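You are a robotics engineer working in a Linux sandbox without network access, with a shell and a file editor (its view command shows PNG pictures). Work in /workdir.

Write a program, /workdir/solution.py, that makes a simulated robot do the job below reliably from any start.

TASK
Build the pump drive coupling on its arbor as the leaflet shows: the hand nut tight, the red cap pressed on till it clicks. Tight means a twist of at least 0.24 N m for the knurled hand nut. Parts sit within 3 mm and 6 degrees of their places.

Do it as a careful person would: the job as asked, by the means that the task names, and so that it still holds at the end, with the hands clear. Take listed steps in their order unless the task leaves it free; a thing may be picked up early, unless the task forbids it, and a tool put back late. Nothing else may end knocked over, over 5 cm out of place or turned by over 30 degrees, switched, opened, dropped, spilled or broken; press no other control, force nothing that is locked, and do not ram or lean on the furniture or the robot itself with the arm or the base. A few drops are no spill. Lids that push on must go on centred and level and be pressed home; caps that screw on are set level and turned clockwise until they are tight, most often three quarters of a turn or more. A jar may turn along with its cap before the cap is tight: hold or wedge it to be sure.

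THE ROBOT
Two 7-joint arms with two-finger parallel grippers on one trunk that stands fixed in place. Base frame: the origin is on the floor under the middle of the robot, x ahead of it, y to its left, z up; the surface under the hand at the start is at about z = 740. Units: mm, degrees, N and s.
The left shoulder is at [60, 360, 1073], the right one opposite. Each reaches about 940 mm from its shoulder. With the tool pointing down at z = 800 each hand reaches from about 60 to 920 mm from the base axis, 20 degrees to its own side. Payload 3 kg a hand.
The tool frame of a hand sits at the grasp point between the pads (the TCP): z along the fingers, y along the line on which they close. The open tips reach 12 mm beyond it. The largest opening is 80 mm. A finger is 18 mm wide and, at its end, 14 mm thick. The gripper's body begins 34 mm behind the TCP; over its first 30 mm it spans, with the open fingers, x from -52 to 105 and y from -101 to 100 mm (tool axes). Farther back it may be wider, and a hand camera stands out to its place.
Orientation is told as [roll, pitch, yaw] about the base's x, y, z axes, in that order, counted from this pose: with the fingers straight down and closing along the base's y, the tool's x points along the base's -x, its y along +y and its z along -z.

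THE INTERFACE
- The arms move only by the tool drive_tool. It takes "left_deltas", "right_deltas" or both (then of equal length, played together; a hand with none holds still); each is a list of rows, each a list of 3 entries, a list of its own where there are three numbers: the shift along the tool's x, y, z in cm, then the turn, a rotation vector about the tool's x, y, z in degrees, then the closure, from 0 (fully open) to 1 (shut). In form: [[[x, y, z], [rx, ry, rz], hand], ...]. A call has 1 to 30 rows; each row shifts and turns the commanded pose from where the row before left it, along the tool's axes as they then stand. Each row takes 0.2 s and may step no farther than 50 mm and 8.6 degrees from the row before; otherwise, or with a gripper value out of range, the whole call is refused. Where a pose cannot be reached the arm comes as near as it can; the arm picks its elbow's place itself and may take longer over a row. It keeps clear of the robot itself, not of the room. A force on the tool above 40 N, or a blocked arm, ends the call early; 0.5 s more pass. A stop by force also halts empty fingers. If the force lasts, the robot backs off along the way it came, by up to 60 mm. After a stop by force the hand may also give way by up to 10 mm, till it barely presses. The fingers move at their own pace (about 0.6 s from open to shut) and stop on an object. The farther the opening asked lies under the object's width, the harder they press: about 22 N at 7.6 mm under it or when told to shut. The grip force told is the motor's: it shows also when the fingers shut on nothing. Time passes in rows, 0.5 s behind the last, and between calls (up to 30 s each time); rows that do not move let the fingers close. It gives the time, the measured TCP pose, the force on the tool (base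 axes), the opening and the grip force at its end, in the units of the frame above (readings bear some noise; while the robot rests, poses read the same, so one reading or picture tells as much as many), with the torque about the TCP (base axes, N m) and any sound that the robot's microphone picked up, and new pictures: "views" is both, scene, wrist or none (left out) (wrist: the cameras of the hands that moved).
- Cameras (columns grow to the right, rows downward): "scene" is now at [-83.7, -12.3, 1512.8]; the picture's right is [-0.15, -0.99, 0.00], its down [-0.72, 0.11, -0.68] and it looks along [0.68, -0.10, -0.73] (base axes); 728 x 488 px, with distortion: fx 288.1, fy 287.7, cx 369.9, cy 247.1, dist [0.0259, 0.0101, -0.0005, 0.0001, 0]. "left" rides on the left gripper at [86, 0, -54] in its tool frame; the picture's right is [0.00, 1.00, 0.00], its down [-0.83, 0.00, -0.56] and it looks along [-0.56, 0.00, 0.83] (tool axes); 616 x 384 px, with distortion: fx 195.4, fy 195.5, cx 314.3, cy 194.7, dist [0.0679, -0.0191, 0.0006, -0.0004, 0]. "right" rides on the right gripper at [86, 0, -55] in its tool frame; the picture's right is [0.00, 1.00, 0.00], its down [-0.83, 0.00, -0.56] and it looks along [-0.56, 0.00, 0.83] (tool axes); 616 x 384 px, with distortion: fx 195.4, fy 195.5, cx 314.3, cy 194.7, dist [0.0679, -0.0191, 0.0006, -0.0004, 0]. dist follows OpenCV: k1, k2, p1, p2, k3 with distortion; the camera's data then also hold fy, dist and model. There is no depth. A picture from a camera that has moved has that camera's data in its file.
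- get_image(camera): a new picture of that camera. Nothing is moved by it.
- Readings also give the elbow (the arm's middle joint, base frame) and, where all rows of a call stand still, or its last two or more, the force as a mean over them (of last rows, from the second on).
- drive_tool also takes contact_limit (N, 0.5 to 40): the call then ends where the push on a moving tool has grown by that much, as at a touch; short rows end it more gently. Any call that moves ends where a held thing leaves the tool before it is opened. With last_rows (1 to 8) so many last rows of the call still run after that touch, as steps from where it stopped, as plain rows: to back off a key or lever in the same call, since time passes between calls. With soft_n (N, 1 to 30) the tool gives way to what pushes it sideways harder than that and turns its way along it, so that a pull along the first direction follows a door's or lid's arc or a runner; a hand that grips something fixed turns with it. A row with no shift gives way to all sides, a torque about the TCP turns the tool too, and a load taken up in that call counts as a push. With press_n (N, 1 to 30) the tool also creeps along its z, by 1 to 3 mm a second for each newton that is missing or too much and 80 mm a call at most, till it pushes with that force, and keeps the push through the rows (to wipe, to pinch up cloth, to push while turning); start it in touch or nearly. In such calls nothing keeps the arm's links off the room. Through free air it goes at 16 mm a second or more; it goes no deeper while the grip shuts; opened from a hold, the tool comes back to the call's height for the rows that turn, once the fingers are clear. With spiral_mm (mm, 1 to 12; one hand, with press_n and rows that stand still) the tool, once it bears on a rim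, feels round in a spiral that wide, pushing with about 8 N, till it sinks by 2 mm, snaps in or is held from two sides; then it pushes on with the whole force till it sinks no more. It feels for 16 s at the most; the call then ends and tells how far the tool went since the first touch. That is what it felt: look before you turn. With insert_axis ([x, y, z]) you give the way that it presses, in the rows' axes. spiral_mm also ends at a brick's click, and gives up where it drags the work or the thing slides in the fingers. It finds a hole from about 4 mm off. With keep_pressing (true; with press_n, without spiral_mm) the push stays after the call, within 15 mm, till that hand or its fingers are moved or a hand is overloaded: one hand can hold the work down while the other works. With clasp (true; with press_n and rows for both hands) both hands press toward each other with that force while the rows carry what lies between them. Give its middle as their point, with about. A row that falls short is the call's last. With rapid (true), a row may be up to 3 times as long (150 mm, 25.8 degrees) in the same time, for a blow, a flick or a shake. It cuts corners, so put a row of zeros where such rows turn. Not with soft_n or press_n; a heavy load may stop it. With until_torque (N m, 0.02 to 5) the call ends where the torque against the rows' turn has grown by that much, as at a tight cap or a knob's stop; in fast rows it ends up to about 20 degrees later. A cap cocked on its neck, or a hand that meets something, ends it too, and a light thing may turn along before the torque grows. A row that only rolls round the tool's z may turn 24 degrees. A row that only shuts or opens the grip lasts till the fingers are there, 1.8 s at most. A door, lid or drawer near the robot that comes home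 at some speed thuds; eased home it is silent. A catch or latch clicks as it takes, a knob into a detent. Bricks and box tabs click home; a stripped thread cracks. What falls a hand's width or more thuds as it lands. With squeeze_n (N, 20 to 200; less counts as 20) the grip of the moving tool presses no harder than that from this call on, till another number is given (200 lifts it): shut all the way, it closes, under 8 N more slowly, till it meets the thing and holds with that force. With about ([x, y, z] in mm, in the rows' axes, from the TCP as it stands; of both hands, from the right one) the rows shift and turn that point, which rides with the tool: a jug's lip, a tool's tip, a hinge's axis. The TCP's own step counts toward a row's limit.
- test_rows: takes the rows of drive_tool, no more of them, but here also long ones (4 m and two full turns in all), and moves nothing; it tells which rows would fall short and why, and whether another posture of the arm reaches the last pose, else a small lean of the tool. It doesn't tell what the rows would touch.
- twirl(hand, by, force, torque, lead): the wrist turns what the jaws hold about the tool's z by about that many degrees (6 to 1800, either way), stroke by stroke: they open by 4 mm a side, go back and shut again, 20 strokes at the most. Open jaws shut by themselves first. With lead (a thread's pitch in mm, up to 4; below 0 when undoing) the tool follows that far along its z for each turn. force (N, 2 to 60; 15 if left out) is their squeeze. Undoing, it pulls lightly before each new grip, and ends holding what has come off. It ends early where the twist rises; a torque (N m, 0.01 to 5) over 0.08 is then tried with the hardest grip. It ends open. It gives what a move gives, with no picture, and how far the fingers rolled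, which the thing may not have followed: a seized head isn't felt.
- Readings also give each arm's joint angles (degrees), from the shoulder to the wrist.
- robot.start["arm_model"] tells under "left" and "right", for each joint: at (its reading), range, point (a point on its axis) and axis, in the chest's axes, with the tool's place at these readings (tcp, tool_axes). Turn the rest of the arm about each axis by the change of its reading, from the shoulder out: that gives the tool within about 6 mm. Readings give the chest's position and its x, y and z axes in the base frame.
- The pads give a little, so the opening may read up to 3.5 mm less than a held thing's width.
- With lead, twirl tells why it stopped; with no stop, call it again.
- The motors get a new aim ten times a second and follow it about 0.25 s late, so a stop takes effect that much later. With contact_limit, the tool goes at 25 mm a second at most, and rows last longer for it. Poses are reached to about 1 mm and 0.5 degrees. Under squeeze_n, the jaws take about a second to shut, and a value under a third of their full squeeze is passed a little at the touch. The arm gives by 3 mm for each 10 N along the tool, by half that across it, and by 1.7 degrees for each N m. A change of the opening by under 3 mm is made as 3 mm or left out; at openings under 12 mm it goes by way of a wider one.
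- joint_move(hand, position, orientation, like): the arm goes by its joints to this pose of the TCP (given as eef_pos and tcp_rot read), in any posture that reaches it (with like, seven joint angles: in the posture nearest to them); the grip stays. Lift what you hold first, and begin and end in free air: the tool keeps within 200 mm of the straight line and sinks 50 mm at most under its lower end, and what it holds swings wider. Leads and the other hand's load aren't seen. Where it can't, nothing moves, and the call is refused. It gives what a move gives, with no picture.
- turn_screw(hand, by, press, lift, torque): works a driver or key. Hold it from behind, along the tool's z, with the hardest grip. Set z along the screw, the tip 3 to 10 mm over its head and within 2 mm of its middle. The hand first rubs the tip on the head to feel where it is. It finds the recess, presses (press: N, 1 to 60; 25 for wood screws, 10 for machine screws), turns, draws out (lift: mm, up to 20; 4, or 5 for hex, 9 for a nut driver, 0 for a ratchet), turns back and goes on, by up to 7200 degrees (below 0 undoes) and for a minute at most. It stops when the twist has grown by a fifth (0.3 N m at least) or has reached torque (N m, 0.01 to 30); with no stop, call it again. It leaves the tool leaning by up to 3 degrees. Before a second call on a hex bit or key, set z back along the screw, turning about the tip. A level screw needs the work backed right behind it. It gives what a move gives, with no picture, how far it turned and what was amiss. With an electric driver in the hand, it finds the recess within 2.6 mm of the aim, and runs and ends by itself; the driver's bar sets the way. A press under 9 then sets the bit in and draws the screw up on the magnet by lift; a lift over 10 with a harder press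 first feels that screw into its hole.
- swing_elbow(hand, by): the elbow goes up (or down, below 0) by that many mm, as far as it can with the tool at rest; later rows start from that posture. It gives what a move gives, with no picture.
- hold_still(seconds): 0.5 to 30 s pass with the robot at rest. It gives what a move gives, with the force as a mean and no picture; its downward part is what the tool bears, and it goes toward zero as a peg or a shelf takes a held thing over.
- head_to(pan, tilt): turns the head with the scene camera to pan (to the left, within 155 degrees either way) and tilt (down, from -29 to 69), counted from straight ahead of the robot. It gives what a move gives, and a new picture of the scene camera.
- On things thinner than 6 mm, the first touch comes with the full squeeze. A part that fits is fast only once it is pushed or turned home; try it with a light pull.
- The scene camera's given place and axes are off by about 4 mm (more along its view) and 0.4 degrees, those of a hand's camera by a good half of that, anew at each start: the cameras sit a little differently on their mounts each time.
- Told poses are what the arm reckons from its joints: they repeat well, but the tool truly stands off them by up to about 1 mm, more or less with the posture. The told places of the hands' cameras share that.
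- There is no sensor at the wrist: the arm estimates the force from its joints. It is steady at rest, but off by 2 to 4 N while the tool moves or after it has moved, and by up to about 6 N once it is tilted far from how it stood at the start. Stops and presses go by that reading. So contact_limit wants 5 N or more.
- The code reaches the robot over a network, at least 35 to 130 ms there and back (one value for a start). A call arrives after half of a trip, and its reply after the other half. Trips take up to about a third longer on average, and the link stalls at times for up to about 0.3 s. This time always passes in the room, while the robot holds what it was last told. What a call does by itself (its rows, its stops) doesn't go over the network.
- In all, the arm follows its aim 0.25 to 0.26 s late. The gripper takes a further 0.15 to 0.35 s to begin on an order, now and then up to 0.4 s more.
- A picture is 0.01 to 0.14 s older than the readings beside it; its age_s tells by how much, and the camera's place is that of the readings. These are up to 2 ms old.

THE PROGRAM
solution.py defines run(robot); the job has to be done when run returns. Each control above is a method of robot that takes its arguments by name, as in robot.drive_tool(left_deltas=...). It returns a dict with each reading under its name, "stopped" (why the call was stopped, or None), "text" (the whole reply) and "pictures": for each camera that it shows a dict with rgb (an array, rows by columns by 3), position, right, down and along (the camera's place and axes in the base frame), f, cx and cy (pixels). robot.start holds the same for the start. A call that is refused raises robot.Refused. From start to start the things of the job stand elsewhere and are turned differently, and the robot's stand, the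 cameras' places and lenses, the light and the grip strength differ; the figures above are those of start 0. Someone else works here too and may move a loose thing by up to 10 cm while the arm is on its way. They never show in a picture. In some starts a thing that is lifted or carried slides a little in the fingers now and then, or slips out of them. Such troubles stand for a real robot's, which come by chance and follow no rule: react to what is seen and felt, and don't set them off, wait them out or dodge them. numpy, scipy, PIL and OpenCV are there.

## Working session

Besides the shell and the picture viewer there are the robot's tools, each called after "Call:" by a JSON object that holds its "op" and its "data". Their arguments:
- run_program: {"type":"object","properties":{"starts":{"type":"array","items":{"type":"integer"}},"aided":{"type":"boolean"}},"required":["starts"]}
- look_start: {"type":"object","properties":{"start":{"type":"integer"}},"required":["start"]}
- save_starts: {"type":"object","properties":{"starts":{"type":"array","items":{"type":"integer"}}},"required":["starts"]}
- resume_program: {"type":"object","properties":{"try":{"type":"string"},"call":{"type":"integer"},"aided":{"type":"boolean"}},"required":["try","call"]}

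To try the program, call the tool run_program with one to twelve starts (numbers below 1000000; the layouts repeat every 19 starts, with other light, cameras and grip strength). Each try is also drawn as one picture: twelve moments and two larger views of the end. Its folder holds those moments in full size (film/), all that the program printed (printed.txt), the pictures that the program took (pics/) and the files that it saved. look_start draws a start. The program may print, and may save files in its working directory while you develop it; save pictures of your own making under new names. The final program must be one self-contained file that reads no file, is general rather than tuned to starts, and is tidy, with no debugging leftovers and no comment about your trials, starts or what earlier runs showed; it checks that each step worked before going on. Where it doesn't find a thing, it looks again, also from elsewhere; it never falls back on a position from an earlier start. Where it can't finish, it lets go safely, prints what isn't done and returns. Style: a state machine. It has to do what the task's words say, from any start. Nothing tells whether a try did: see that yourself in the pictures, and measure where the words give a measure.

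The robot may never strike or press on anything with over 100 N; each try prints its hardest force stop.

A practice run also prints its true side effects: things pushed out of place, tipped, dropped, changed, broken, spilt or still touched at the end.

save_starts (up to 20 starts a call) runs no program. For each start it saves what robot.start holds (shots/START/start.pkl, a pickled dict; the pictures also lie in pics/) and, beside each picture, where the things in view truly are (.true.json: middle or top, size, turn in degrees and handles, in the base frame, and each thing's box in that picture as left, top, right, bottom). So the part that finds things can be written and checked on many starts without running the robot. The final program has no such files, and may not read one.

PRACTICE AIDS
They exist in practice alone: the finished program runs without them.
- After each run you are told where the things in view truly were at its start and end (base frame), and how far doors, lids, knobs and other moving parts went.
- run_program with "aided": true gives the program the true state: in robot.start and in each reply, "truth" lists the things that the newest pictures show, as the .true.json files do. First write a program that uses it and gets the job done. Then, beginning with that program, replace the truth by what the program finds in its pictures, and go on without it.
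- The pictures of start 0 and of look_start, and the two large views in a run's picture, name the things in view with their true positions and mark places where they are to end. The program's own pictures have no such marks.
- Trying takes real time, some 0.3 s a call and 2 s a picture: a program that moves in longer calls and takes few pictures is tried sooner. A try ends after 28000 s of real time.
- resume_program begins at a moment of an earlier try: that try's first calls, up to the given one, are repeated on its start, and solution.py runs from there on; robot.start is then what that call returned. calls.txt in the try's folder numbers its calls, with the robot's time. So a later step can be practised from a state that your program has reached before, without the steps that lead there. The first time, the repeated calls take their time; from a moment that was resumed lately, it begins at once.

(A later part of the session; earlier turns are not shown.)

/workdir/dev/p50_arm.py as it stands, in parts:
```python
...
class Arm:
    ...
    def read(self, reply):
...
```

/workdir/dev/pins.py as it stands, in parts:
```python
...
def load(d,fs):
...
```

Call:
{"op": "run_program", "data": {"starts": [151,152,153,154,155,156,157,158,159,160,161,162]}}

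```text
start 151: the program ran to its end; ended at 953 s after 424 calls; force stops 0; side effects: none; picture: runs/048_start151/film.png
truly, at the start (base frame, mm): drive pin middle [770.0, 67.0, 762.0], turned 137.0 degrees; coupling bush middle [696.0, -172.0, 757.0], turned 147.0 degrees; drive pin middle [505.0, 301.0, 762.0], turned -44.0 degrees; coupling bush middle [761.0, -360.0, 757.0], turned -108.0 degrees; drive pin middle [728.0, 237.0, 762.0], turned 58.0 degrees; coupling bush middle [762.0, 27.0, 757.0], turned -179.0 degrees; drive pin middle [632.0, -103.0, 762.0], turned -107.0 degrees; coupling bush middle [887.0, -396.0, 757.0], turned 5.0 degrees; square-bore drive hub middle [888.0, 323.0, 753.0], turned 85.0 degrees; spacer collar middle [660.0, 318.0, 745.0], turned 88.0 degrees; pump-side hub middle [420.0, -174.0, 756.0], turned -118.0 degrees; thrust washer middle [668.0, -283.0, 754.0], turned -121.0 degrees; knurled hand nut middle [539.0, -205.0, 748.0], turned -96.0 degrees; thread guard cap middle [717.0, 327.0, 747.0], turned -114.0 degrees; pin rack middle [775.0, 240.0, 750.0], turned -90.0 degrees; washer stand middle [668.0, -283.0, 746.0], turned -121.0 degrees
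truly, at the end (base frame, mm): drive pin middle [659.0, 12.0, 788.0], turned 58.0 degrees; coupling bush middle [711.0, -40.0, 793.0], turned 29.0 degrees; drive pin middle [711.0, 12.0, 788.0], turned 69.0 degrees; coupling bush middle [711.0, 12.0, 793.0], turned -119.0 degrees; coupling bush middle [659.0, -41.0, 793.0], turned 147.0 degrees; drive pin middle [711.0, -40.0, 788.0], turned 134.0 degrees; coupling bush middle [659.0, 11.0, 793.0], turned -59.0 degrees; square-bore drive hub middle [685.0, -14.0, 777.0], turned 90.0 degrees; pump-side hub middle [685.0, -15.0, 816.0], turned -89.0 degrees; thrust washer middle [685.0, -15.0, 834.0], turned 14.0 degrees; knurled hand nut middle [685.0, -15.0, 844.0], turned -137.0 degrees; thread guard cap middle [685.0, -15.0, 863.0], turned 167.0 degrees
The pump hub has slipped out of the fingers; looking for it.
The coupling is built.

start 152: the program ran to its end; ended at 1039 s after 451 calls; force stops 0; side effects: none; picture: runs/048_start152/film.png
truly, at the start (base frame, mm): drive pin middle [761.0, -117.0, 762.0], turned -132.0 degrees; coupling bush middle [554.0, -218.0, 757.0], turned 105.0 degrees; drive pin middle [662.0, 15.0, 762.0], turned -90.0 degrees; coupling bush middle [749.0, -57.0, 757.0], turned 65.0 degrees; drive pin middle [627.0, 174.0, 762.0], turned -58.0 degrees; coupling bush middle [827.0, -422.0, 757.0], turned -90.0 degrees; drive pin middle [464.0, -88.0, 762.0], turned -160.0 degrees; coupling bush middle [486.0, -396.0, 757.0], turned -148.0 degrees; square-bore drive hub middle [557.0, 62.0, 753.0], turned 66.0 degrees; spacer collar middle [639.0, 235.0, 745.0], turned 168.0 degrees; pump-side hub middle [682.0, -439.0, 756.0], turned -179.0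 degrees; thrust washer middle [642.0, -346.0, 754.0], turned -85.0 degrees; knurled hand nut middle [661.0, -275.0, 748.0], turned 8.0 degrees; thread guard cap middle [785.0, 229.0, 747.0], turned -105.0 degrees; pin rack middle [725.0, 140.0, 750.0], turned -90.0 degrees; washer stand middle [642.0, -346.0, 746.0], turned -85.0 degrees
truly, at the end (base frame, mm): drive pin middle [608.0, -140.0, 788.0], turned -74.0 degrees; coupling bush middle [661.0, -141.0, 793.0], turned 14.0 degrees; coupling bush middle [609.0, -141.0, 793.0], turned 59.0 degrees; drive pin middle [609.0, -89.0, 788.0], turned 151.0 degrees; coupling bush middle [609.0, -89.0, 793.0], turned -173.0 degrees; drive pin middle [661.0, -89.0, 788.0], turned 151.0 degrees; coupling bush middle [661.0, -89.0, 793.0], turned -156.0 degrees; square-bore drive hub middle [635.0, -115.0, 777.0], turned -1.0 degrees; pump-side hub middle [635.0, -114.0, 816.0], turned 179.0 degrees; thrust washer middle [635.0, -114.0, 834.0], turned 16.0 degrees; knurled hand nut middle [635.0, -115.0, 844.0], turned -37.0 degrees; thread guard cap middle [635.0, -115.0, 863.0], turned -168.0 degrees
The bush could not be taken where it was seen; looking again.
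The coupling is built.

start 153: the program ran to its end; ended at 816 s after 367 calls; force stops 0; side effects: none; picture: runs/048_start153/film.png
truly, at the start (base frame, mm): drive pin middle [668.0, 287.0, 762.0], turned 124.0 degrees; coupling bush middle [602.0, -383.0, 757.0], turned 82.0 degrees; drive pin middle [727.0, 101.0, 762.0], turned 77.0 degrees; coupling bush middle [765.0, 42.0, 757.0], turned 19.0 degrees; drive pin middle [391.0, 250.0, 762.0], turned 34.0 degrees; coupling bush middle [596.0, -103.0, 757.0], turned 10.0 degrees; drive pin middle [797.0, 278.0, 762.0], turned -138.0 degrees; coupling bush middle [720.0, -79.0, 757.0], turned -109.0 degrees; square-bore drive hub middle [523.0, 192.0, 753.0], turned -150.0 degrees; spacer collar middle [514.0, -18.0, 745.0], turned -149.0 degrees; pump-side hub middle [713.0, -210.0, 756.0], turned 161.0 degrees; thrust washer middle [487.0, -248.0, 754.0], turned -95.0 degrees; knurled hand nut middle [494.0, -135.0, 748.0], turned -141.0 degrees; thread guard cap middle [626.0, 215.0, 747.0], turned -179.0 degrees; washer stand middle [487.0, -248.0, 746.0], turned -95.0 degrees
truly, at the end (base frame, mm): coupling bush middle [609.0, 61.0, 793.0], turned 176.0 degrees; drive pin middle [609.0, 61.0, 788.0], turned 48.0 degrees; coupling bush middle [661.0, 61.0, 793.0], turned -171.0 degrees; drive pin middle [661.0, 61.0, 788.0], turned 124.0 degrees; coupling bush middle [662.0, 9.0, 793.0], turned -88.0 degrees; drive pin middle [609.0, 9.0, 788.0], turned -100.0 degrees; coupling bush middle [609.0, 9.0, 793.0], turned -33.0 degrees; square-bore drive hub middle [635.0, 35.0, 777.0], turned 180.0 degrees; pump-side hub middle [635.0, 35.0, 816.0], turned -179.0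 degrees; thrust washer middle [635.0, 35.0, 834.0], turned 19.0 degrees; knurled hand nut middle [635.0, 35.0, 844.0], turned 169.0 degrees; thread guard cap middle [635.0, 35.0, 863.0], turned 165.0 degrees
The coupling is built.

start 154: the program ran to its end; ended at 846 s after 380 calls; force stops 0; side effects: none; picture: runs/048_start154/film.png
truly, at the start (base frame, mm): drive pin middle [757.0, 47.0, 762.0], turned 89.0 degrees; coupling bush middle [680.0, -341.0, 757.0], turned -133.0 degrees; drive pin middle [756.0, 12.0, 762.0], turned -37.0 degrees; coupling bush middle [573.0, -290.0, 757.0], turned -111.0 degrees; drive pin middle [570.0, 137.0, 762.0], turned 133.0 degrees; coupling bush middle [788.0, -252.0, 757.0], turned 0.0 degrees; drive pin middle [788.0, 124.0, 762.0], turned -86.0 degrees; coupling bush middle [783.0, -380.0, 757.0], turned -70.0 degrees; square-bore drive hub middle [836.0, 267.0, 753.0], turned -60.0 degrees; spacer collar middle [590.0, 82.0, 745.0], turned -165.0 degrees; pump-side hub middle [428.0, -91.0, 756.0], turned -134.0 degrees; thrust washer middle [501.0, -370.0, 754.0], turned -60.0 degrees; knurled hand nut middle [658.0, -278.0, 748.0], turned 156.0 degrees; thread guard cap middle [454.0, 84.0, 747.0], turned 34.0 degrees; washer stand middle [501.0, -370.0, 746.0], turned -60.0 degrees; pin rack middle [725.0, 190.0, 750.0], turned -90.0 degrees
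truly, at the end (base frame, mm): drive pin middle [609.0, -91.0, 788.0], turned 140.0 degrees; coupling bush middle [662.0, -91.0, 793.0], turned 118.0 degrees; drive pin middle [662.0, -91.0, 788.0], turned 63.0 degrees; coupling bush middle [661.0, -39.0, 793.0], turned -119.0 degrees; drive pin middle [661.0, -39.0, 788.0], turned 63.0 degrees; coupling bush middle [609.0, -92.0, 793.0], turned 165.0 degrees; drive pin middle [609.0, -39.0, 788.0], turned -156.0 degrees; coupling bush middle [609.0, -39.0, 793.0], turned -49.0 degrees; square-bore drive hub middle [635.0, -65.0, 777.0], turned 90.0 degrees; spacer collar middle [635.0, -65.0, 795.0], turned 179.0 degrees; pump-side hub middle [635.0, -65.0, 816.0], turned -89.0 degrees; thrust washer middle [635.0, -66.0, 834.0], turned 14.0 degrees; knurled hand nut middle [635.0, -65.0, 844.0], turned 124.0 degrees; thread guard cap middle [635.0, -65.0, 863.0], turned 19.0 degrees
The coupling is built.

start 155: the program ran to its end; ended at 1840 s after 849 calls; force stops 0; side effects: none; picture: runs/048_start155/film.png
truly, at the start (base frame, mm): drive pin middle [632.0, 63.0, 762.0], turned -21.0 degrees; coupling bush middle [772.0, -164.0, 757.0], turned -131.0 degrees; drive pin middle [701.0, 61.0, 762.0], turned -102.0 degrees; coupling bush middle [708.0, -290.0, 757.0], turned 6.0 degrees; drive pin middle [574.0, 355.0, 762.0], turned 177.0 degrees; coupling bush middle [795.0, -344.0, 757.0], turned 18.0 degrees; drive pin middle [631.0, 101.0, 762.0], turned 66.0 degrees; coupling bush middle [791.0, -412.0, 757.0], turned -135.0 degrees; square-bore drive hub middle [524.0, 30.0, 753.0], turned 54.0 degrees; spacer collar middle [543.0, 244.0, 745.0], turned 135.0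 degrees; pump-side hub middle [515.0, -211.0, 756.0], turned -157.0 degrees; thrust washer middle [702.0, -420.0, 754.0], turned -76.0 degrees; knurled hand nut middle [743.0, -227.0, 748.0], turned 120.0 degrees; thread guard cap middle [665.0, 132.0, 747.0], turned -151.0 degrees; washer stand middle [702.0, -420.0, 746.0], turned -76.0 degrees; pin rack middle [775.0, 190.0, 750.0], turned -90.0 degrees
truly, at the end (base frame, mm): coupling bush middle [659.0, -91.0, 793.0], turned -86.0 degrees; coupling bush middle [711.0, -90.0, 793.0], turned -90.0 degrees; coupling bush middle [658.0, -39.0, 793.0], turned 43.0 degrees; coupling bush middle [711.0, -38.0, 793.0], turned 149.0 degrees; square-bore drive hub middle [685.0, -64.0, 777.0], turned 0.0 degrees; pump-side hub middle [685.0, -65.0, 816.0], turned -89.0 degrees; thrust washer middle [684.0, -65.0, 834.0], turned 13.0 degrees; knurled hand nut middle [452.0, 3.0, 758.0], turned 133.0 degrees; thread guard cap middle [665.0, 132.0, 747.0], turned -151.0 degrees
The collar has slipped out of the fingers; looking for it.
The nut has slipped out of the fingers; looking for it.
The nut has slipped out of the fingers; looking for it.
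The nut has slipped out of the fingers; looking for it.
The nut has slipped out of the fingers; looking for it.
Not done: nut, cap (6 tries to get a hold that suits the place failed).

start 156: the program ran to its end; ended at 1018 s after 450 calls; force stops 0; side effects: none; picture: runs/048_start156/film.png
truly, at the start (base frame, mm): drive pin middle [719.0, 180.0, 762.0], turned -37.0 degrees; coupling bush middle [572.0, -118.0, 757.0], turned -76.0 degrees; drive pin middle [750.0, 131.0, 762.0], turned 53.0 degrees; coupling bush middle [539.0, -266.0, 757.0], turned 163.0 degrees; drive pin middle [658.0, 387.0, 762.0], turned 76.0 degrees; coupling bush middle [757.0, 24.0, 757.0], turned 164.0 degrees; drive pin middle [504.0, 196.0, 762.0], turned 38.0 degrees; coupling bush middle [673.0, -108.0, 757.0], turned -180.0 degrees; square-bore drive hub middle [424.0, 341.0, 753.0], turned 13.0 degrees; spacer collar middle [664.0, 475.0, 745.0], turned 152.0 degrees; pump-side hub middle [449.0, 70.0, 756.0], turned 163.0 degrees; thrust washer middle [649.0, -250.0, 754.0], turned -92.0 degrees; knurled hand nut middle [499.0, -75.0, 748.0], turned 156.0 degrees; thread guard cap middle [668.0, 344.0, 747.0], turned 13.0 degrees; washer stand middle [649.0, -250.0, 746.0], turned -92.0 degrees; pin rack middle [725.0, 340.0, 750.0], turned -90.0 degrees
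truly, at the end (base frame, mm): drive pin middle [609.0, 59.0, 788.0], turned -88.0 degrees; coupling bush middle [608.0, 111.0, 793.0], turned -150.0 degrees; drive pin middle [608.0, 111.0, 788.0], turned -122.0 degrees; coupling bush middle [661.0, 59.0, 793.0], turned 42.0 degrees; drive pin middle [661.0, 112.0, 788.0], turned 146.0 degrees; coupling bush middle [609.0, 59.0, 793.0], turned -171.0 degrees; coupling bush middle [661.0, 112.0, 793.0], turned 35.0 degrees; square-bore drive hub middle [635.0, 85.0, 777.0], turned 1.0 degrees; pump-side hub middle [635.0, 85.0, 816.0], turned 180.0 degrees; thrust washer middle [635.0, 86.0, 834.0], turned 11.0 degrees; knurled hand nut middle [635.0, 85.0, 844.0], turned 76.0 degrees; thread guard cap middle [635.0, 85.0, 863.0], turned -59.0 degrees
The collar could not be taken where it was seen; looking again.
The bush has slipped out of the fingers; looking for it.
The coupling is built.

start 157: the program ran to its end; ended at 933 s after 408 calls; force stops 0; side effects: none; picture: runs/048_start157/film.png
truly, at the start (base frame, mm): drive pin middle [678.0, 366.0, 762.0], turned -130.0 degrees; coupling bush middle [741.0, -247.0, 757.0], turned -156.0 degrees; drive pin middle [740.0, 118.0, 762.0], turned 80.0 degrees; coupling bush middle [783.0, -197.0, 757.0], turned -94.0 degrees; drive pin middle [745.0, -123.0, 762.0], turned 57.0 degrees; coupling bush middle [633.0, -435.0, 757.0], turned 70.0 degrees; drive pin middle [745.0, -41.0, 762.0], turned 15.0 degrees; coupling bush middle [737.0, -411.0, 757.0], turned -102.0 degrees; square-bore drive hub middle [577.0, 214.0, 753.0], turned 35.0 degrees; spacer collar middle [524.0, -41.0, 745.0], turned 164.0 degrees; pump-side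 hub middle [616.0, -213.0, 756.0], turned 163.0 degrees; thrust washer middle [582.0, -361.0, 754.0], turned -92.0 degrees; knurled hand nut middle [461.0, -113.0, 748.0], turned 132.0 degrees; thread guard cap middle [759.0, 56.0, 747.0], turned -173.0 degrees; washer stand middle [582.0, -361.0, 746.0], turned -92.0 degrees; pin rack middle [725.0, 240.0, 750.0], turned -90.0 degrees
truly, at the end (base frame, mm): drive pin middle [661.0, 11.0, 788.0], turned -59.0 degrees; coupling bush middle [609.0, 11.0, 793.0], turned -64.0 degrees; drive pin middle [609.0, -41.0, 788.0], turned 91.0 degrees; coupling bush middle [609.0, -41.0, 793.0], turned 101.0 degrees; coupling bush middle [661.0, 11.0, 793.0], turned 92.0 degrees; drive pin middle [609.0, 11.0, 788.0], turned 10.0 degrees; coupling bush middle [661.0, -41.0, 793.0], turned -173.0 degrees; square-bore drive hub middle [635.0, -15.0, 777.0], turned 0.0 degrees; pump-side hub middle [635.0, -15.0, 816.0], turned -179.0 degrees; thrust washer middle [635.0, -14.0, 834.0], turned -19.0 degrees; knurled hand nut middle [635.0, -15.0, 844.0], turned 62.0 degrees; thread guard cap middle [635.0, -15.0, 863.0], turned 122.0 degrees
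The collar could not be taken where it was seen; looking again.
The coupling is built.

start 158: the program ran to its end; ended at 1146 s after 509 calls; force stops 0; side effects: none; picture: runs/048_start158/film.png
truly, at the start (base frame, mm): drive pin middle [650.0, 279.0, 762.0], turned -104.0 degrees; coupling bush middle [543.0, 19.0, 757.0], turned 41.0 degrees; drive pin middle [765.0, 6.0, 762.0], turned 105.0 degrees; coupling bush middle [531.0, -52.0, 757.0], turned -46.0 degrees; drive pin middle [822.0, 208.0, 762.0], turned -9.0 degrees; coupling bush middle [711.0, -275.0, 757.0], turned 63.0 degrees; drive pin middle [490.0, -62.0, 762.0], turned -140.0 degrees; coupling bush middle [804.0, -374.0, 757.0], turned 0.0 degrees; square-bore drive hub middle [614.0, 135.0, 753.0], turned -87.0 degrees; spacer collar middle [482.0, 1.0, 745.0], turned 98.0 degrees; pump-side hub middle [575.0, -215.0, 756.0], turned 72.0 degrees; thrust washer middle [545.0, -347.0, 754.0], turned -73.0 degrees; knurled hand nut middle [752.0, -196.0, 748.0], turned -91.0 degrees; thread guard cap middle [578.0, 232.0, 747.0], turned -81.0 degrees; washer stand middle [545.0, -347.0, 746.0], turned -73.0 degrees; coupling leaflet middle [929.0, -65.0, 873.0], turned -90.0 degrees
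truly, at the end (base frame, mm): drive pin middle [661.0, -39.0, 788.0], turned -26.0 degrees; coupling bush middle [609.0, -39.0, 793.0], turned 34.0 degrees; coupling bush middle [661.0, -91.0, 793.0], turned 152.0 degrees; drive pin middle [609.0, -91.0, 788.0], turned 53.0 degrees; coupling bush middle [661.0, -39.0, 793.0], turned 73.0 degrees; drive pin middle [609.0, -39.0, 788.0], turned 177.0 degrees; coupling bush middle [609.0, -91.0, 793.0], turned 82.0 degrees; square-bore drive hub middle [635.0, -65.0, 777.0], turned 89.0 degrees; pump-side hub middle [635.0, -65.0, 816.0], turned 90.0 degrees; thrust washer middle [636.0, -64.0, 834.0], turned 10.0 degrees; knurled hand nut middle [635.0, -65.0, 844.0], turned -99.0 degrees; thread guard cap middle [635.0, -65.0, 863.0], turned -94.0 degrees
The pin has slipped out of the fingers; looking for it.
The nut has slipped out of the fingers; looking for it.
The coupling is built.

start 159: the program ran to its end; ended at 1077 s after 471 calls; force stops 0; side effects: none; picture: runs/048_start159/film.png
truly, at the start (base frame, mm): drive pin middle [393.0, 161.0, 762.0], turned -109.0 degrees; coupling bush middle [789.0, 30.0, 757.0], turned -129.0 degrees; drive pin middle [589.0, 428.0, 762.0], turned 77.0 degrees; coupling bush middle [667.0, -320.0, 757.0], turned 83.0 degrees; drive pin middle [726.0, 101.0, 762.0], turned 99.0 degrees; coupling bush middle [681.0, -18.0, 757.0], turned -78.0 degrees; drive pin middle [776.0, 74.0, 762.0], turned -6.0 degrees; coupling bush middle [634.0, -107.0, 757.0], turned 52.0 degrees; square-bore drive hub middle [570.0, 298.0, 753.0], turned 83.0 degrees; spacer collar middle [459.0, 131.0, 745.0], turned 80.0 degrees; pump-side hub middle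 [525.0, -106.0, 756.0], turned -117.0 degrees; thrust washer middle [516.0, -246.0, 754.0], turned -100.0 degrees; knurled hand nut middle [641.0, -212.0, 748.0], turned -54.0 degrees; thread guard cap middle [773.0, 271.0, 747.0], turned -136.0 degrees; washer stand middle [516.0, -246.0, 746.0], turned -100.0 degrees
truly, at the end (base frame, mm): drive pin middle [660.0, 112.0, 788.0], turned 0.0 degrees; coupling bush middle [660.0, 112.0, 793.0], turned 51.0 degrees; coupling bush middle [608.0, 111.0, 793.0], turned 167.0 degrees; drive pin middle [609.0, 59.0, 788.0], turned 99.0 degrees; coupling bush middle [609.0, 59.0, 793.0], turned -113.0 degrees; drive pin middle [609.0, 111.0, 788.0], turned 174.0 degrees; coupling bush middle [662.0, 60.0, 793.0], turned 152.0 degrees; square-bore drive hub middle [635.0, 85.0, 777.0], turned 1.0 degrees; pump-side hub middle [635.0, 85.0, 816.0], turned 1.0 degrees; thrust washer middle [635.0, 85.0, 834.0], turned 44.0 degrees; knurled hand nut middle [635.0, 85.0, 844.0], turned -91.0 degrees; thread guard cap middle [635.0, 85.0, 863.0], turned -152.0 degrees
The drive hub could not be taken where it was seen; looking again.
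The coupling is built.

start 160: the program ran to its end; ended at 1017 s after 437 calls; force stops 0; side effects: none; picture: runs/048_start160/film.png
truly, at the start (base frame, mm): drive pin middle [892.0, 210.0, 762.0], turned 112.0 degrees; coupling bush middle [781.0, -26.0, 757.0], turned -125.0 degrees; drive pin middle [674.0, 110.0, 762.0], turned -8.0 degrees; coupling bush middle [725.0, -18.0, 757.0], turned 39.0 degrees; drive pin middle [516.0, 276.0, 762.0], turned -106.0 degrees; coupling bush middle [494.0, -100.0, 757.0], turned 15.0 degrees; drive pin middle [628.0, 92.0, 762.0], turned -161.0 degrees; coupling bush middle [688.0, -462.0, 757.0], turned 98.0 degrees; square-bore drive hub middle [488.0, 144.0, 753.0], turned 108.0 degrees; spacer collar middle [539.0, -23.0, 745.0], turned 11.0 degrees; pump-side hub middle [694.0, -284.0, 756.0], turned 29.0 degrees; thrust washer middle [487.0, -377.0, 754.0], turned -53.0 degrees; knurled hand nut middle [512.0, -218.0, 748.0], turned -158.0 degrees; thread guard cap middle [592.0, 87.0, 747.0], turned 140.0 degrees; pin rack middle [725.0, 190.0, 750.0], turned -90.0 degrees; washer stand middle [487.0, -377.0, 746.0], turned -53.0 degrees
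truly, at the end (base frame, mm): drive pin middle [609.0, -38.0, 788.0], turned 82.0 degrees; coupling bush middle [609.0, -39.0, 793.0], turned -140.0 degrees; coupling bush middle [609.0, -91.0, 793.0], turned 64.0 degrees; drive pin middle [609.0, -91.0, 788.0], turned -169.0 degrees; coupling bush middle [661.0, -91.0, 793.0], turned -62.0 degrees; drive pin middle [662.0, -39.0, 788.0], turned 68.0 degrees; coupling bush middle [662.0, -39.0, 793.0], turned 68.0 degrees; square-bore drive hub middle [635.0, -65.0, 777.0], turned -1.0 degrees; pump-side hub middle [635.0, -65.0, 816.0], turned 89.0 degrees; thrust washer middle [635.0, -65.0, 834.0], turned 11.0 degrees; knurled hand nut middle [635.0, -65.0, 844.0], turned 165.0 degrees; thread guard cap middle [635.0, -65.0, 863.0], turned 133.0 degrees
The bush could not be taken where it was seen; looking again.
The coupling is built.

start 161: the program ran to its end; ended at 954 s after 418 calls; force stops 0; side effects: none; picture: runs/048_start161/film.png
truly, at the start (base frame, mm): drive pin middle [635.0, 257.0, 762.0], turned -137.0 degrees; coupling bush middle [770.0, -58.0, 757.0], turned -99.0 degrees; drive pin middle [645.0, 210.0, 762.0], turned -146.0 degrees; coupling bush middle [647.0, -369.0, 757.0], turned 47.0 degrees; drive pin middle [773.0, 111.0, 762.0], turned 70.0 degrees; coupling bush middle [857.0, -340.0, 757.0], turned 39.0 degrees; drive pin middle [730.0, 118.0, 762.0], turned 138.0 degrees; coupling bush middle [575.0, -291.0, 757.0], turned -18.0 degrees; square-bore drive hub middle [549.0, 430.0, 753.0], turned 69.0 degrees; spacer collar middle [488.0, 125.0, 745.0], turned -130.0 degrees; pump-side hub middle [465.0, -83.0, 756.0], turned -135.0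 degrees; thrust washer middle [675.0, -261.0, 754.0], turned -116.0 degrees; knurled hand nut middle [824.0, -173.0, 748.0], turned -64.0 degrees; thread guard cap middle [807.0, 382.0, 747.0], turned 99.0 degrees; washer stand middle [675.0, -261.0, 746.0], turned -116.0 degrees
truly, at the end (base frame, mm): coupling bush middle [661.0, 111.0, 793.0], turned 100.0 degrees; drive pin middle [661.0, 111.0, 788.0], turned -57.0 degrees; coupling bush middle [609.0, 112.0, 793.0], turned 141.0 degrees; drive pin middle [609.0, 112.0, 788.0], turned 15.0 degrees; coupling bush middle [609.0, 59.0, 793.0], turned 98.0 degrees; drive pin middle [609.0, 60.0, 788.0], turned 157.0 degrees; coupling bush middle [661.0, 59.0, 793.0], turned -127.0 degrees; square-bore drive hub middle [635.0, 85.0, 777.0], turned -1.0 degrees; pump-side hub middle [635.0, 85.0, 816.0], turned 179.0 degrees; thrust washer middle [635.0, 85.0, 834.0], turned 7.0 degrees; knurled hand nut middle [635.0, 85.0, 844.0], turned -87.0 degrees; thread guard cap middle [635.0, 85.0, 863.0], turned 64.0 degrees
The pump hub could not be taken where it was seen; looking again.
The coupling is built.

start 162: the program ran to its end; ended at 1289 s after 577 calls; force stops 0; side effects: none; picture: runs/048_start162/film.png
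truly, at the start (base frame, mm): drive pin middle [583.0, 212.0, 762.0], turned 166.0 degrees; coupling bush middle [544.0, -478.0, 757.0], turned -148.0 degrees; drive pin middle [460.0, 114.0, 762.0], turned 124.0 degrees; coupling bush middle [765.0, -173.0, 757.0], turned -26.0 degrees; drive pin middle [768.0, -44.0, 762.0], turned -138.0 degrees; coupling bush middle [760.0, -410.0, 757.0], turned 132.0 degrees; drive pin middle [608.0, 61.0, 762.0], turned 136.0 degrees; coupling bush middle [736.0, -467.0, 757.0], turned 122.0 degrees; square-bore drive hub middle [471.0, -72.0, 753.0], turned -95.0 degrees; spacer collar middle [538.0, 191.0, 745.0], turned -89.0 degrees; pump-side hub middle [678.0, -282.0, 756.0], turned -161.0 degrees; thrust washer middle [610.0, -447.0, 754.0], turned -91.0 degrees; knurled hand nut middle [566.0, -254.0, 748.0], turned 36.0 degrees; thread guard cap middle [498.0, 274.0, 747.0], turned -100.0 degrees; washer stand middle [610.0, -447.0, 746.0], turned -91.0 degrees; coupling leaflet middle [931.0, -190.0, 873.0], turned -90.0 degrees
truly, at the end (base frame, mm): drive pin middle [609.0, -88.0, 788.0], turned 17.0 degrees; coupling bush middle [661.0, -89.0, 793.0], turned -118.0 degrees; drive pin middle [661.0, -141.0, 788.0], turned -7.0 degrees; coupling bush middle [609.0, -141.0, 793.0], turned 136.0 degrees; drive pin middle [609.0, -141.0, 788.0], turned -106.0 degrees; coupling bush middle [609.0, -88.0, 793.0], turned 150.0 degrees; drive pin middle [662.0, -89.0, 788.0], turned 99.0 degrees; coupling bush middle [661.0, -141.0, 793.0], turned 42.0 degrees; square-bore drive hub middle [635.0, -115.0, 777.0], turned -91.0 degrees; pump-side hub middle [635.0, -115.0, 816.0], turned 180.0 degrees; thrust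 washer middle [635.0, -115.0, 834.0], turned 11.0 degrees; knurled hand nut middle [635.0, -115.0, 844.0], turned -12.0 degrees; thread guard cap middle [635.0, -115.0, 863.0], turned 153.0 degrees
The collar has slipped out of the fingers; looking for it.
The collar has slipped out of the fingers; looking for it.
The pin could not be taken where it was seen; looking again.
The nut has slipped out of the fingers; looking for it.
The coupling is built.
```

View /workdir/runs/048_start155/film.png

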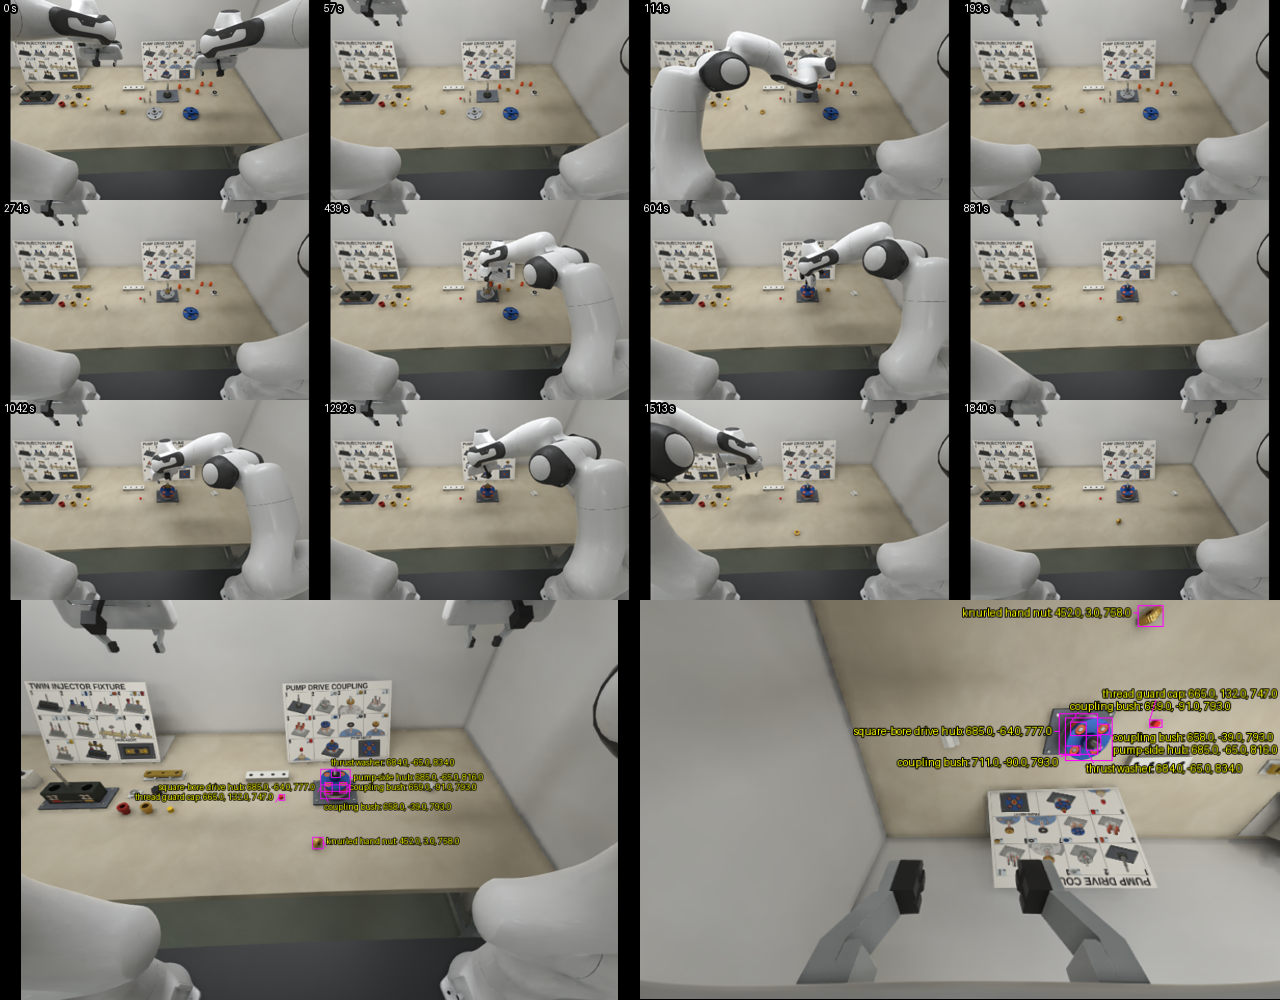

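```bash
cd /workdir/runs/048_start155; ls | head -20; ls pics | wc -l; ls pics | tail -5; cat printed.txt; wc -l calls.txt; sed -n '395,400p' calls.txt | cut -c1-400; cat ../../dev/dbg.py
```

```text
calls.txt
film
film.png
pics
printed.txt
solution.py
470
891_right.png
897_right.json
897_right.png
899_right.json
899_right.png
The collar has slipped out of the fingers; looking for it.
The nut has slipped out of the fingers; looking for it.
The nut has slipped out of the fingers; looking for it.
The nut has slipped out of the fingers; looking for it.
The nut has slipped out of the fingers; looking for it.
Not done: nut, cap (6 tries to get a hold that suits the place failed).
849 calls.txt
395 810.6 s drive_tool
396 810.7 s get_image
397 810.8 s test_rows
398 816.4 s drive_tool
399 816.4 s get_image
400 816.5 s test_rows
import pickle,builtins
def log(*a): builtins.print(*a,file=open('log.txt','a'))
np.set_printoptions(precision=2,suppress=True,linewidth=200)
NM={'square-bore drive hub':'drive hub','spacer collar':'collar','drive pin':'pin','coupling bush':'bush','pump-side hub':'pump hub','thrust washer':'washer','knurled hand nut':'nut','thread guard cap':'cap'}
class Spy:
    def __init__(s,r): s._r=r; s.n=0; s.start=r.start; s.Refused=r.Refused; s.last=r.start; s.tag=''; s.note={}; s.seen={}
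    def __getattr__(s,k):
        f=getattr(s._r,k)
        def g(**a):
            r=f(**a); s.n+=1
            if k=='get_image':
                pickle.dump(dict(pic=r['pictures'][a['camera']],last={x:y for x,y in s.last.items() if x!='pictures'},truth=r.get('truth'),h=a['camera'],**s.note),open(f"v{s.n:03d}_{a['camera'][0]}_{s.tag}.pkl",'wb'))
                log(f'   pic {s.n}')
                s.truth=r.get('truth')
                for t in s.truth or []: s.seen[t['name'],tuple(t['centre'])]=t
            elif k=='test_rows':
                if 'every row is in reach' not in r['text']: log('   TEST',r['text'][:150].replace('would fall short',''))
            else:
                s.last=r
                if 'thud' in r['text'] or 'left the tool' in r['text']: s.seen={}; log('   DROP at',r['left_eef_pos'],r['right_eef_pos'])
                extra=[l for l in r['text'].split('\n') if not l.startswith(('left','right','chest','head','time_s','truth','stops so far'))]
                if extra: log(f'   [{s.n}]',' | '.join(extra)[:330].replace('the force on the tool','F').replace("the commanded pose now lies on the row's line, as far along as the tool got",'..'))
            return r
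        return g
def show(a,tag=''):
    print(f'[{a.robot.n}]',tag,a.pose.p,'rot',rotvec(a.pose.R@a.aim.pose.R.T),'F',a.force,'T',a.torque,'w',a.width,a.reply[a.name+'_finger_force'])

NM.update({'pin rack':'pin rack','washer stand':'washer stand','coupling leaflet':'leaflet'})
def note(*a):
    log(*[np.round(x,2) if isinstance(x,(float,np.ndarray)) else x for x in a])
def dbg_truth(job,pose,kind=None):
    kind=kind or job.kind; T=[t for t in getattr(job.robot,'truth',None) or [] if NM.get(t['name'])==kind.name]
    if not T: return ''
    c=pose.out([0,0,kind.height/2]); t=min(T,key=lambda t:norm(t['centre']-c))
    return f"err {np.round(c-t['centre'],1)} tilt {t['tilt']}"+(f" yaw {wrap(pose.yaw-t['yaw']-90,kind.period):.1f}" if kind.period else '')
def dbg_stock(job):
    keep=getattr(job.robot,'truth',None); job.robot.truth=list(job.robot.seen.values())
    for t in job.tall[:1]+job.holders+job.loose: note('   stock',t.kind.name,t.pose.p,round(t.pose.yaw),t.support,dbg_truth(job,t.pose,t.kind))
    for t in job.robot.truth:
        if t['tilt']>5: note('   TILTED',t)
    job.robot.seen={}; job.robot.truth=keep
```

```bash
cd /workdir/runs/048_start155; python3 - <<'E'
import json,glob,numpy as np
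np.set_printoptions(precision=1,suppress=True)
fs=sorted(glob.glob('pics/*.json'))
print(open(fs[-1]).read()[:900])
for f in fs:
    n=int(f[5:8])
    if n<290: continue
    d=json.load(open(f))
    R=np.array([d['right'],d['down'],d['along']]).T
    # tool axes
    C=np.array([[0,1,0],[-.83,0,-.56],[-.56,0,.83]]).T
    T=R@C.T
    p=np.array(d['position'])-T@np.array([86,0,-54.5])
    yaw=np.degrees(np.arctan2(T[1,1],T[0,1]))-90
    tilt=np.degrees(np.arctan2(-T[:,2]@[np.cos(np.radians(yaw)),np.sin(np.radians(yaw)),0],-T[2,2]))
    if abs(p[2]-950)>2: print(f[5:-5],p,round(yaw),round(tilt))
E
```

```text
{"position": [525.5, -65.0, 894.1], "right": [-1.0, -0.0002, -0.0081], "down": [0.0022, 0.9516, -0.3073], "along": [0.0078, -0.3073, -0.9516], "f": 195.4, "cx": 314.3, "cy": 194.7, "fy": 195.5, "dist": [0.0679, -0.0191, 0.0006, -0.0004, 0], "model": "radial", "age_s": 0.109}
294_right [655.7 -87.3 854.5] -180 15
300_right [655.9 -88.7 856.4] -180 15
303_right [ 513.5 -205.7  929.8] 50 45
305_right [ 513.9 -205.5  803.6] 50 45
312_right [681.1 -59.7 907.4] -244 45
319_right [682.1 -60.5 871.4] -241 45
322_right [ 701.  -417.7  929.4] 10 0
324_right [ 700.5 -417.5  796.5] 10 0
331_right [682.8 -61.6 889.2] -255 0
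339_right [683.6 -63.1 884.5] -256 0
342_right [ 740.9 -223.2  930.4] 60 0
344_right [ 740.8 -223.8  791.5] 60 0
373_right [ 815.6 -223.8  860.1] -83 0
376_right [ 772.1 -278.5  860.3] 6 0
379_right [ 827.4 -322.   860.4] -264 0
382_right [ 821.2 -271.9  930.4] 40 0
384_right [ 821.1 -271.4  791.7] 40 0
398_left [500.  -34.2 860.7] -222 0
401_left [495.   36.1 860.3] -132 0
404_left [425.4  32.3 860.7] -42 0
408_left [429.2 -37.1 860.4] 48 0
412_right [459.5   5.  930. ] 80 52
414_right [460.3   5.1 793.4] 80 52
443_right [664.  -19.8 860.7] -65 0
446_right [639.7 -85.5 859.7] 25 0
449_right [ 705.3 -109.1  860.3] -245 0
452_right [728.9 -43.  860.3] -155 0
460_left [496.7 -27.6 859.7] -221 -1
463_left [494.2  42.8 860.5] -132 0
466_left [424.7  38.6 860.7] -42 0
469_left [428.4 -31.4 860.5] 48 0
475_right [445.8  35.2 861.7] -49 0
478_right [441.4 -35.2 860.8] 40 0
481_right [512.  -40.2 859.8] -230 0
484_right [518.1  29.3 860.2] -140 0
490_right [479.7   5.1 930.3] -270 52
493_right [479.6   4.4 793.3] -270 52
506_right [419.9  32.3 860.3] -48 0
509_right [416.5 -37.1 860.2] 42 0
512_right [485.5 -40.6 860.3] -228 0
515_right [489.9  28.9 860.4] -138 0
520_right [453.4  -0.5 929.5] 43 44
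522_right [453.4  -0.6 791. ] 43 45
529_right [682.  -60.7 889.5] -255 -45
534_right [683.  -62.8 900.4] -255 -45
538_right [662.  -18.7 861.3] -65 0
541_right [638.6 -85.2 860.7] 25 0
544_right [ 703.6 -107.6  860.2] -245 0
548_right [727.7 -42.7 859.9] -155 0
570_right [664.4 -21.1 860. ] -65 0
573_right [639.7 -85.6 860.5] 25 0
576_right [ 706.  -109.1  859.9] -245 0
580_right [728.9 -43.4 859.9] -155 0
584_right [661.3 -17.4 860.3] -64 0
587_right [637.6 -84.  860.8] 25 0
590_right [ 703.4 -107.4  860.7] -245 0
593_right [726.8 -41.2 859.9] -155 0
597_right [658.  -11.3 860.3] -64 0
600_right [635.3 -77.2 860.6] 26 0
604_right [ 701.3 -100.5  860.4] -244 0
607_right [724.1 -34.3 860.4] -154 0
611_right [687.9 -58.4 930.4] 40 0
613_right [687.6 -59.  886.6] 40 0
620_right [682.5 -62.4 895.4] 45 0
625_right [686.3 -61.7 904.4] 45 0
628_right [661.7 -18.1 860.2] -65 0
631_right [638.6 -83.3 860.2] 26 0
634_right [ 703.6 -107.2  860.9] -245 0
637_right [727.5 -41.2 860.4] -155 0
660_right [664.  -20.2 859.8] -65 0
663_right [639.7 -85.9 860.1] 25 0
666_right [ 705.6 -109.6  860.2] -245 0
669_right [729.  -44.  860.3] -155 0
674_right [661.6 -17.5 860. ] -65 0
677_right [638.4 -83.2 860.2] 25 0
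680_right [ 704.7 -106.8  860.5] -245 0
683_right [727.7 -41.4 860.1] -155 0
687_right [666.9 -15.4 860.5] -65 0
690_right [643.8 -81.4 860.3] 25 0
693_right [ 709.4 -105.4  860. ] -245 0
696_right [732.5 -38.9 860.1] -155 0
702_left [673.1 -69.3 931.3] -159 45
704_left [671.6 -69.3 888. ] -160 45
712_left [686.3 -67.4 913.2] -105 -45
736_left [432.4 -34.5 860.7] -227 0
739_left [434.4  34.9 860.5] -137 0
742_left [364.5  37.3 860.7] -47 0
745_left [362.8 -32.4 861.1] 43 0
749_left [384.4  10.9 929.8] -110 52
751_left [383.8  11.4 794.1] -110 52
778_right [661.  -17.5 861.3] -65 0
781_right [638.1 -84.2 860.4] 25 0
784_right [ 703.9 -107.5  860.5] -245 0
787_right [726.9 -41.1 860.7] -155 0
794_left [416.8 -24.  861.2] -227 -1
797_left [420.2  46.4 860.9] -137 0
800_left [349.8  47.8 860.8] -47 0
803_left [347.6 -21.5 861.3] 43 0
808_left [409.7 -23.2 861. ] -227 0
811_left [412.8  46.8 860.5] -138 0
814_left [343.2  49.8 861. ] -48 0
817_left [339.9 -19.8 860.9] 42 0
821_left [374.9   8.5 930. ] -110 52
823_left [375.5   9.3 793.6] -110 52
853_right [660.7 -18.2 860.4] -65 0
856_right [638.2 -83.  860.3] 26 0
859_right [ 703.4 -106.8  860.5] -245 0
862_right [726.9 -41.1 860.4] -155 0
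866_right [426.6  36.3 860. ] -48 0
869_right [422.5 -33.8 860.5] 41 0
872_right [492.6 -37.7 859.5] -228 0
875_right [496.8  32.1 860.4] -138 0
881_right [498.8 -17.6 859.3] -57 0
885_right [484.4 -86.2 860.4] 32 0
888_right [ 553.2 -100.5  859.8] -237 0
891_right [567.7 -32.6 860.3] -148 0
897_right [528.6 -54.5 928.7] 90 52
899_right [526.3 -54.8 792.7] -270 52
```

```bash
cd /workdir/runs/048_start155; cat > /tmp/mm.py <<'E'
import sys,glob,cv2,numpy as np
ns=sys.argv[1].split(','); ims=[]
for n in ns:
    f=glob.glob(f'pics/{int(n):03d}_*.png')[0]; im=cv2.imread(f)[40:300,150:470]; im=cv2.resize(im,None,fx=1.25,fy=1.25,interpolation=cv2.INTER_CUBIC)
    cv2.putText(im,n,(5,20),0,0.7,(0,0,255),2); ims.append(im)
while len(ims)%4: ims.append(0*ims[0])
cv2.imwrite('/tmp/a.png',np.vstack([np.hstack(ims[k:k+4]) for k in range(0,len(ims),4)]))
E
python3 /tmp/mm.py 342,344,373,384,398,401,412,414,460,475,490,493,506,520,522,529; sed -n '318,400p' calls.txt | tr '\n' ';'
```

```text
318 654.0 s drive_tool;319 654.1 s get_image;320 656.9 s drive_tool;321 656.9 s get_image;322 659.7 s drive_tool;323 659.8 s get_image;324 662.5 s drive_tool;325 662.6 s get_image;326 672.7 s drive_tool;327 672.8 s test_rows;328 677.4 s drive_tool;329 677.4 s get_image;330 677.5 s test_rows;331 683.1 s drive_tool;332 683.1 s get_image;333 683.2 s test_rows;334 688.8 s drive_tool;335 688.9 s get_image;336 691.5 s test_rows;337 695.5 s drive_tool;338 695.5 s get_image;339 697.7 s drive_tool;340 697.8 s get_image;341 700.0 s drive_tool;342 701.6 s drive_tool;343 702.6 s drive_tool;344 703.2 s test_rows;345 709.1 s drive_tool;346 711.4 s drive_tool;347 712.6 s drive_tool;348 714.3 s drive_tool;349 722.3 s drive_tool;350 722.4 s test_rows;351 729.2 s drive_tool;352 731.3 s drive_tool;353 731.4 s get_image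;354 731.5 s test_rows;355 737.0 s drive_tool;356 737.1 s get_image;357 737.2 s test_rows;358 742.7 s drive_tool;359 742.8 s get_image;360 742.9 s test_rows;361 748.4 s drive_tool;362 748.5 s get_image;363 757.6 s drive_tool;364 757.7 s test_rows;365 761.8 s drive_tool;366 761.9 s get_image;367 764.1 s drive_tool;368 764.1 s get_image;369 766.3 s drive_tool;370 768.0 s drive_tool;371 768.9 s drive_tool;372 769.4 s test_rows;373 770.6 s drive_tool;374 772.4 s drive_tool;375 776.2 s drive_tool;376 776.2 s get_image;377 779.0 s drive_tool;378 779.0 s get_image;379 781.9 s drive_tool;380 781.9 s get_image;381 784.7 s drive_tool;382 784.7 s get_image;383 788.5 s drive_tool;384 791.9 s drive_tool;385 792.0 s get_image;386 794.8 s drive_tool;387 794.8 s get_image;388 797.6 s drive_tool;389 797.7 s get_image;390 800.5 s drive_tool;391 800.5 s get_image;392 804.3 s drive_tool;393 806.0 s joint_move;394 806.1 s test_rows;395 810.6 s drive_tool;396 810.7 s get_image;397 810.8 s test_rows;398 816.4 s drive_tool;399 816.4 s get_image;400 816.5 s test_rows;
```

View /tmp/a.png

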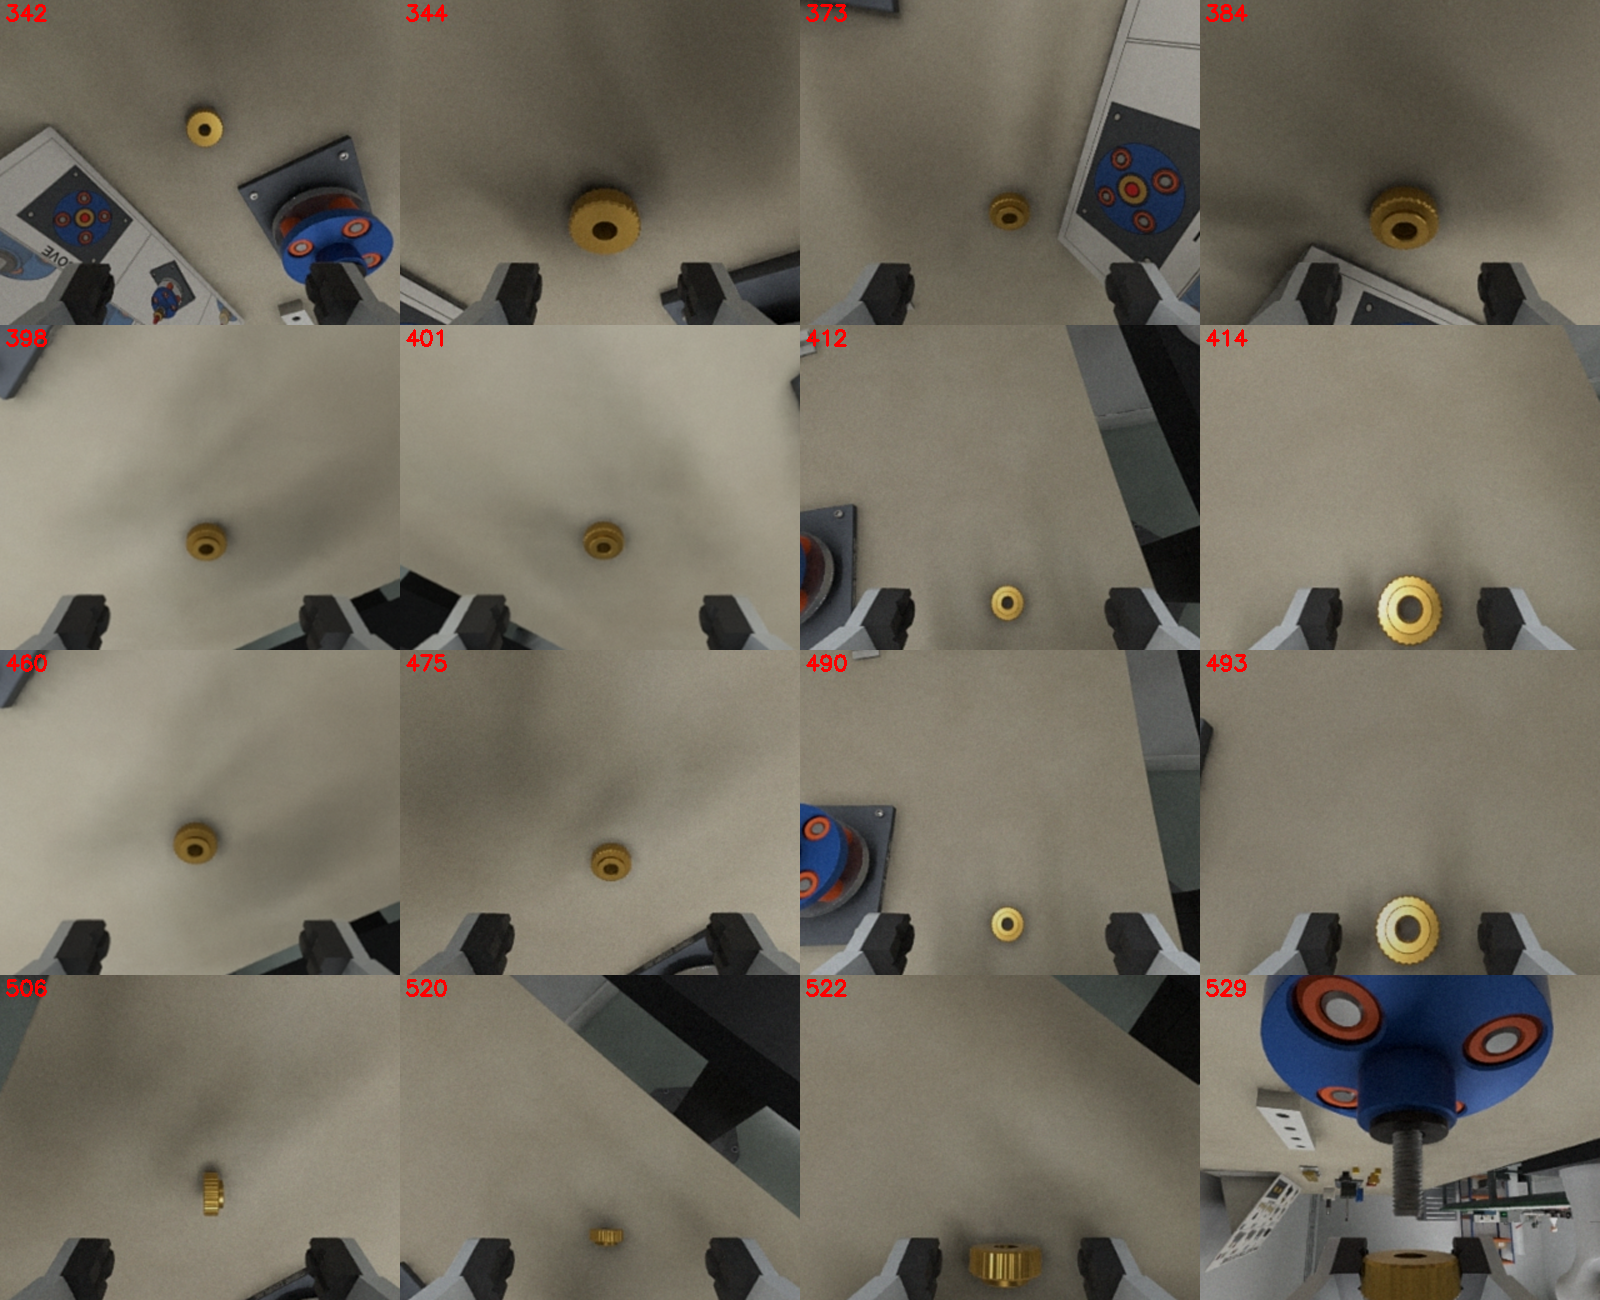

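```bash
cd /workdir/runs/048_start155; python3 /tmp/mm.py 506,509,512,515,534,538,541,570,584,597,611,613,620,625,628,660,674,687,702,704; cp /tmp/a.png /tmp/b.png; python3 /tmp/mm.py 712,736,749,751,778,794,808,821,823,866,869,881,885,888,897,899
```

```text
(no output)
```

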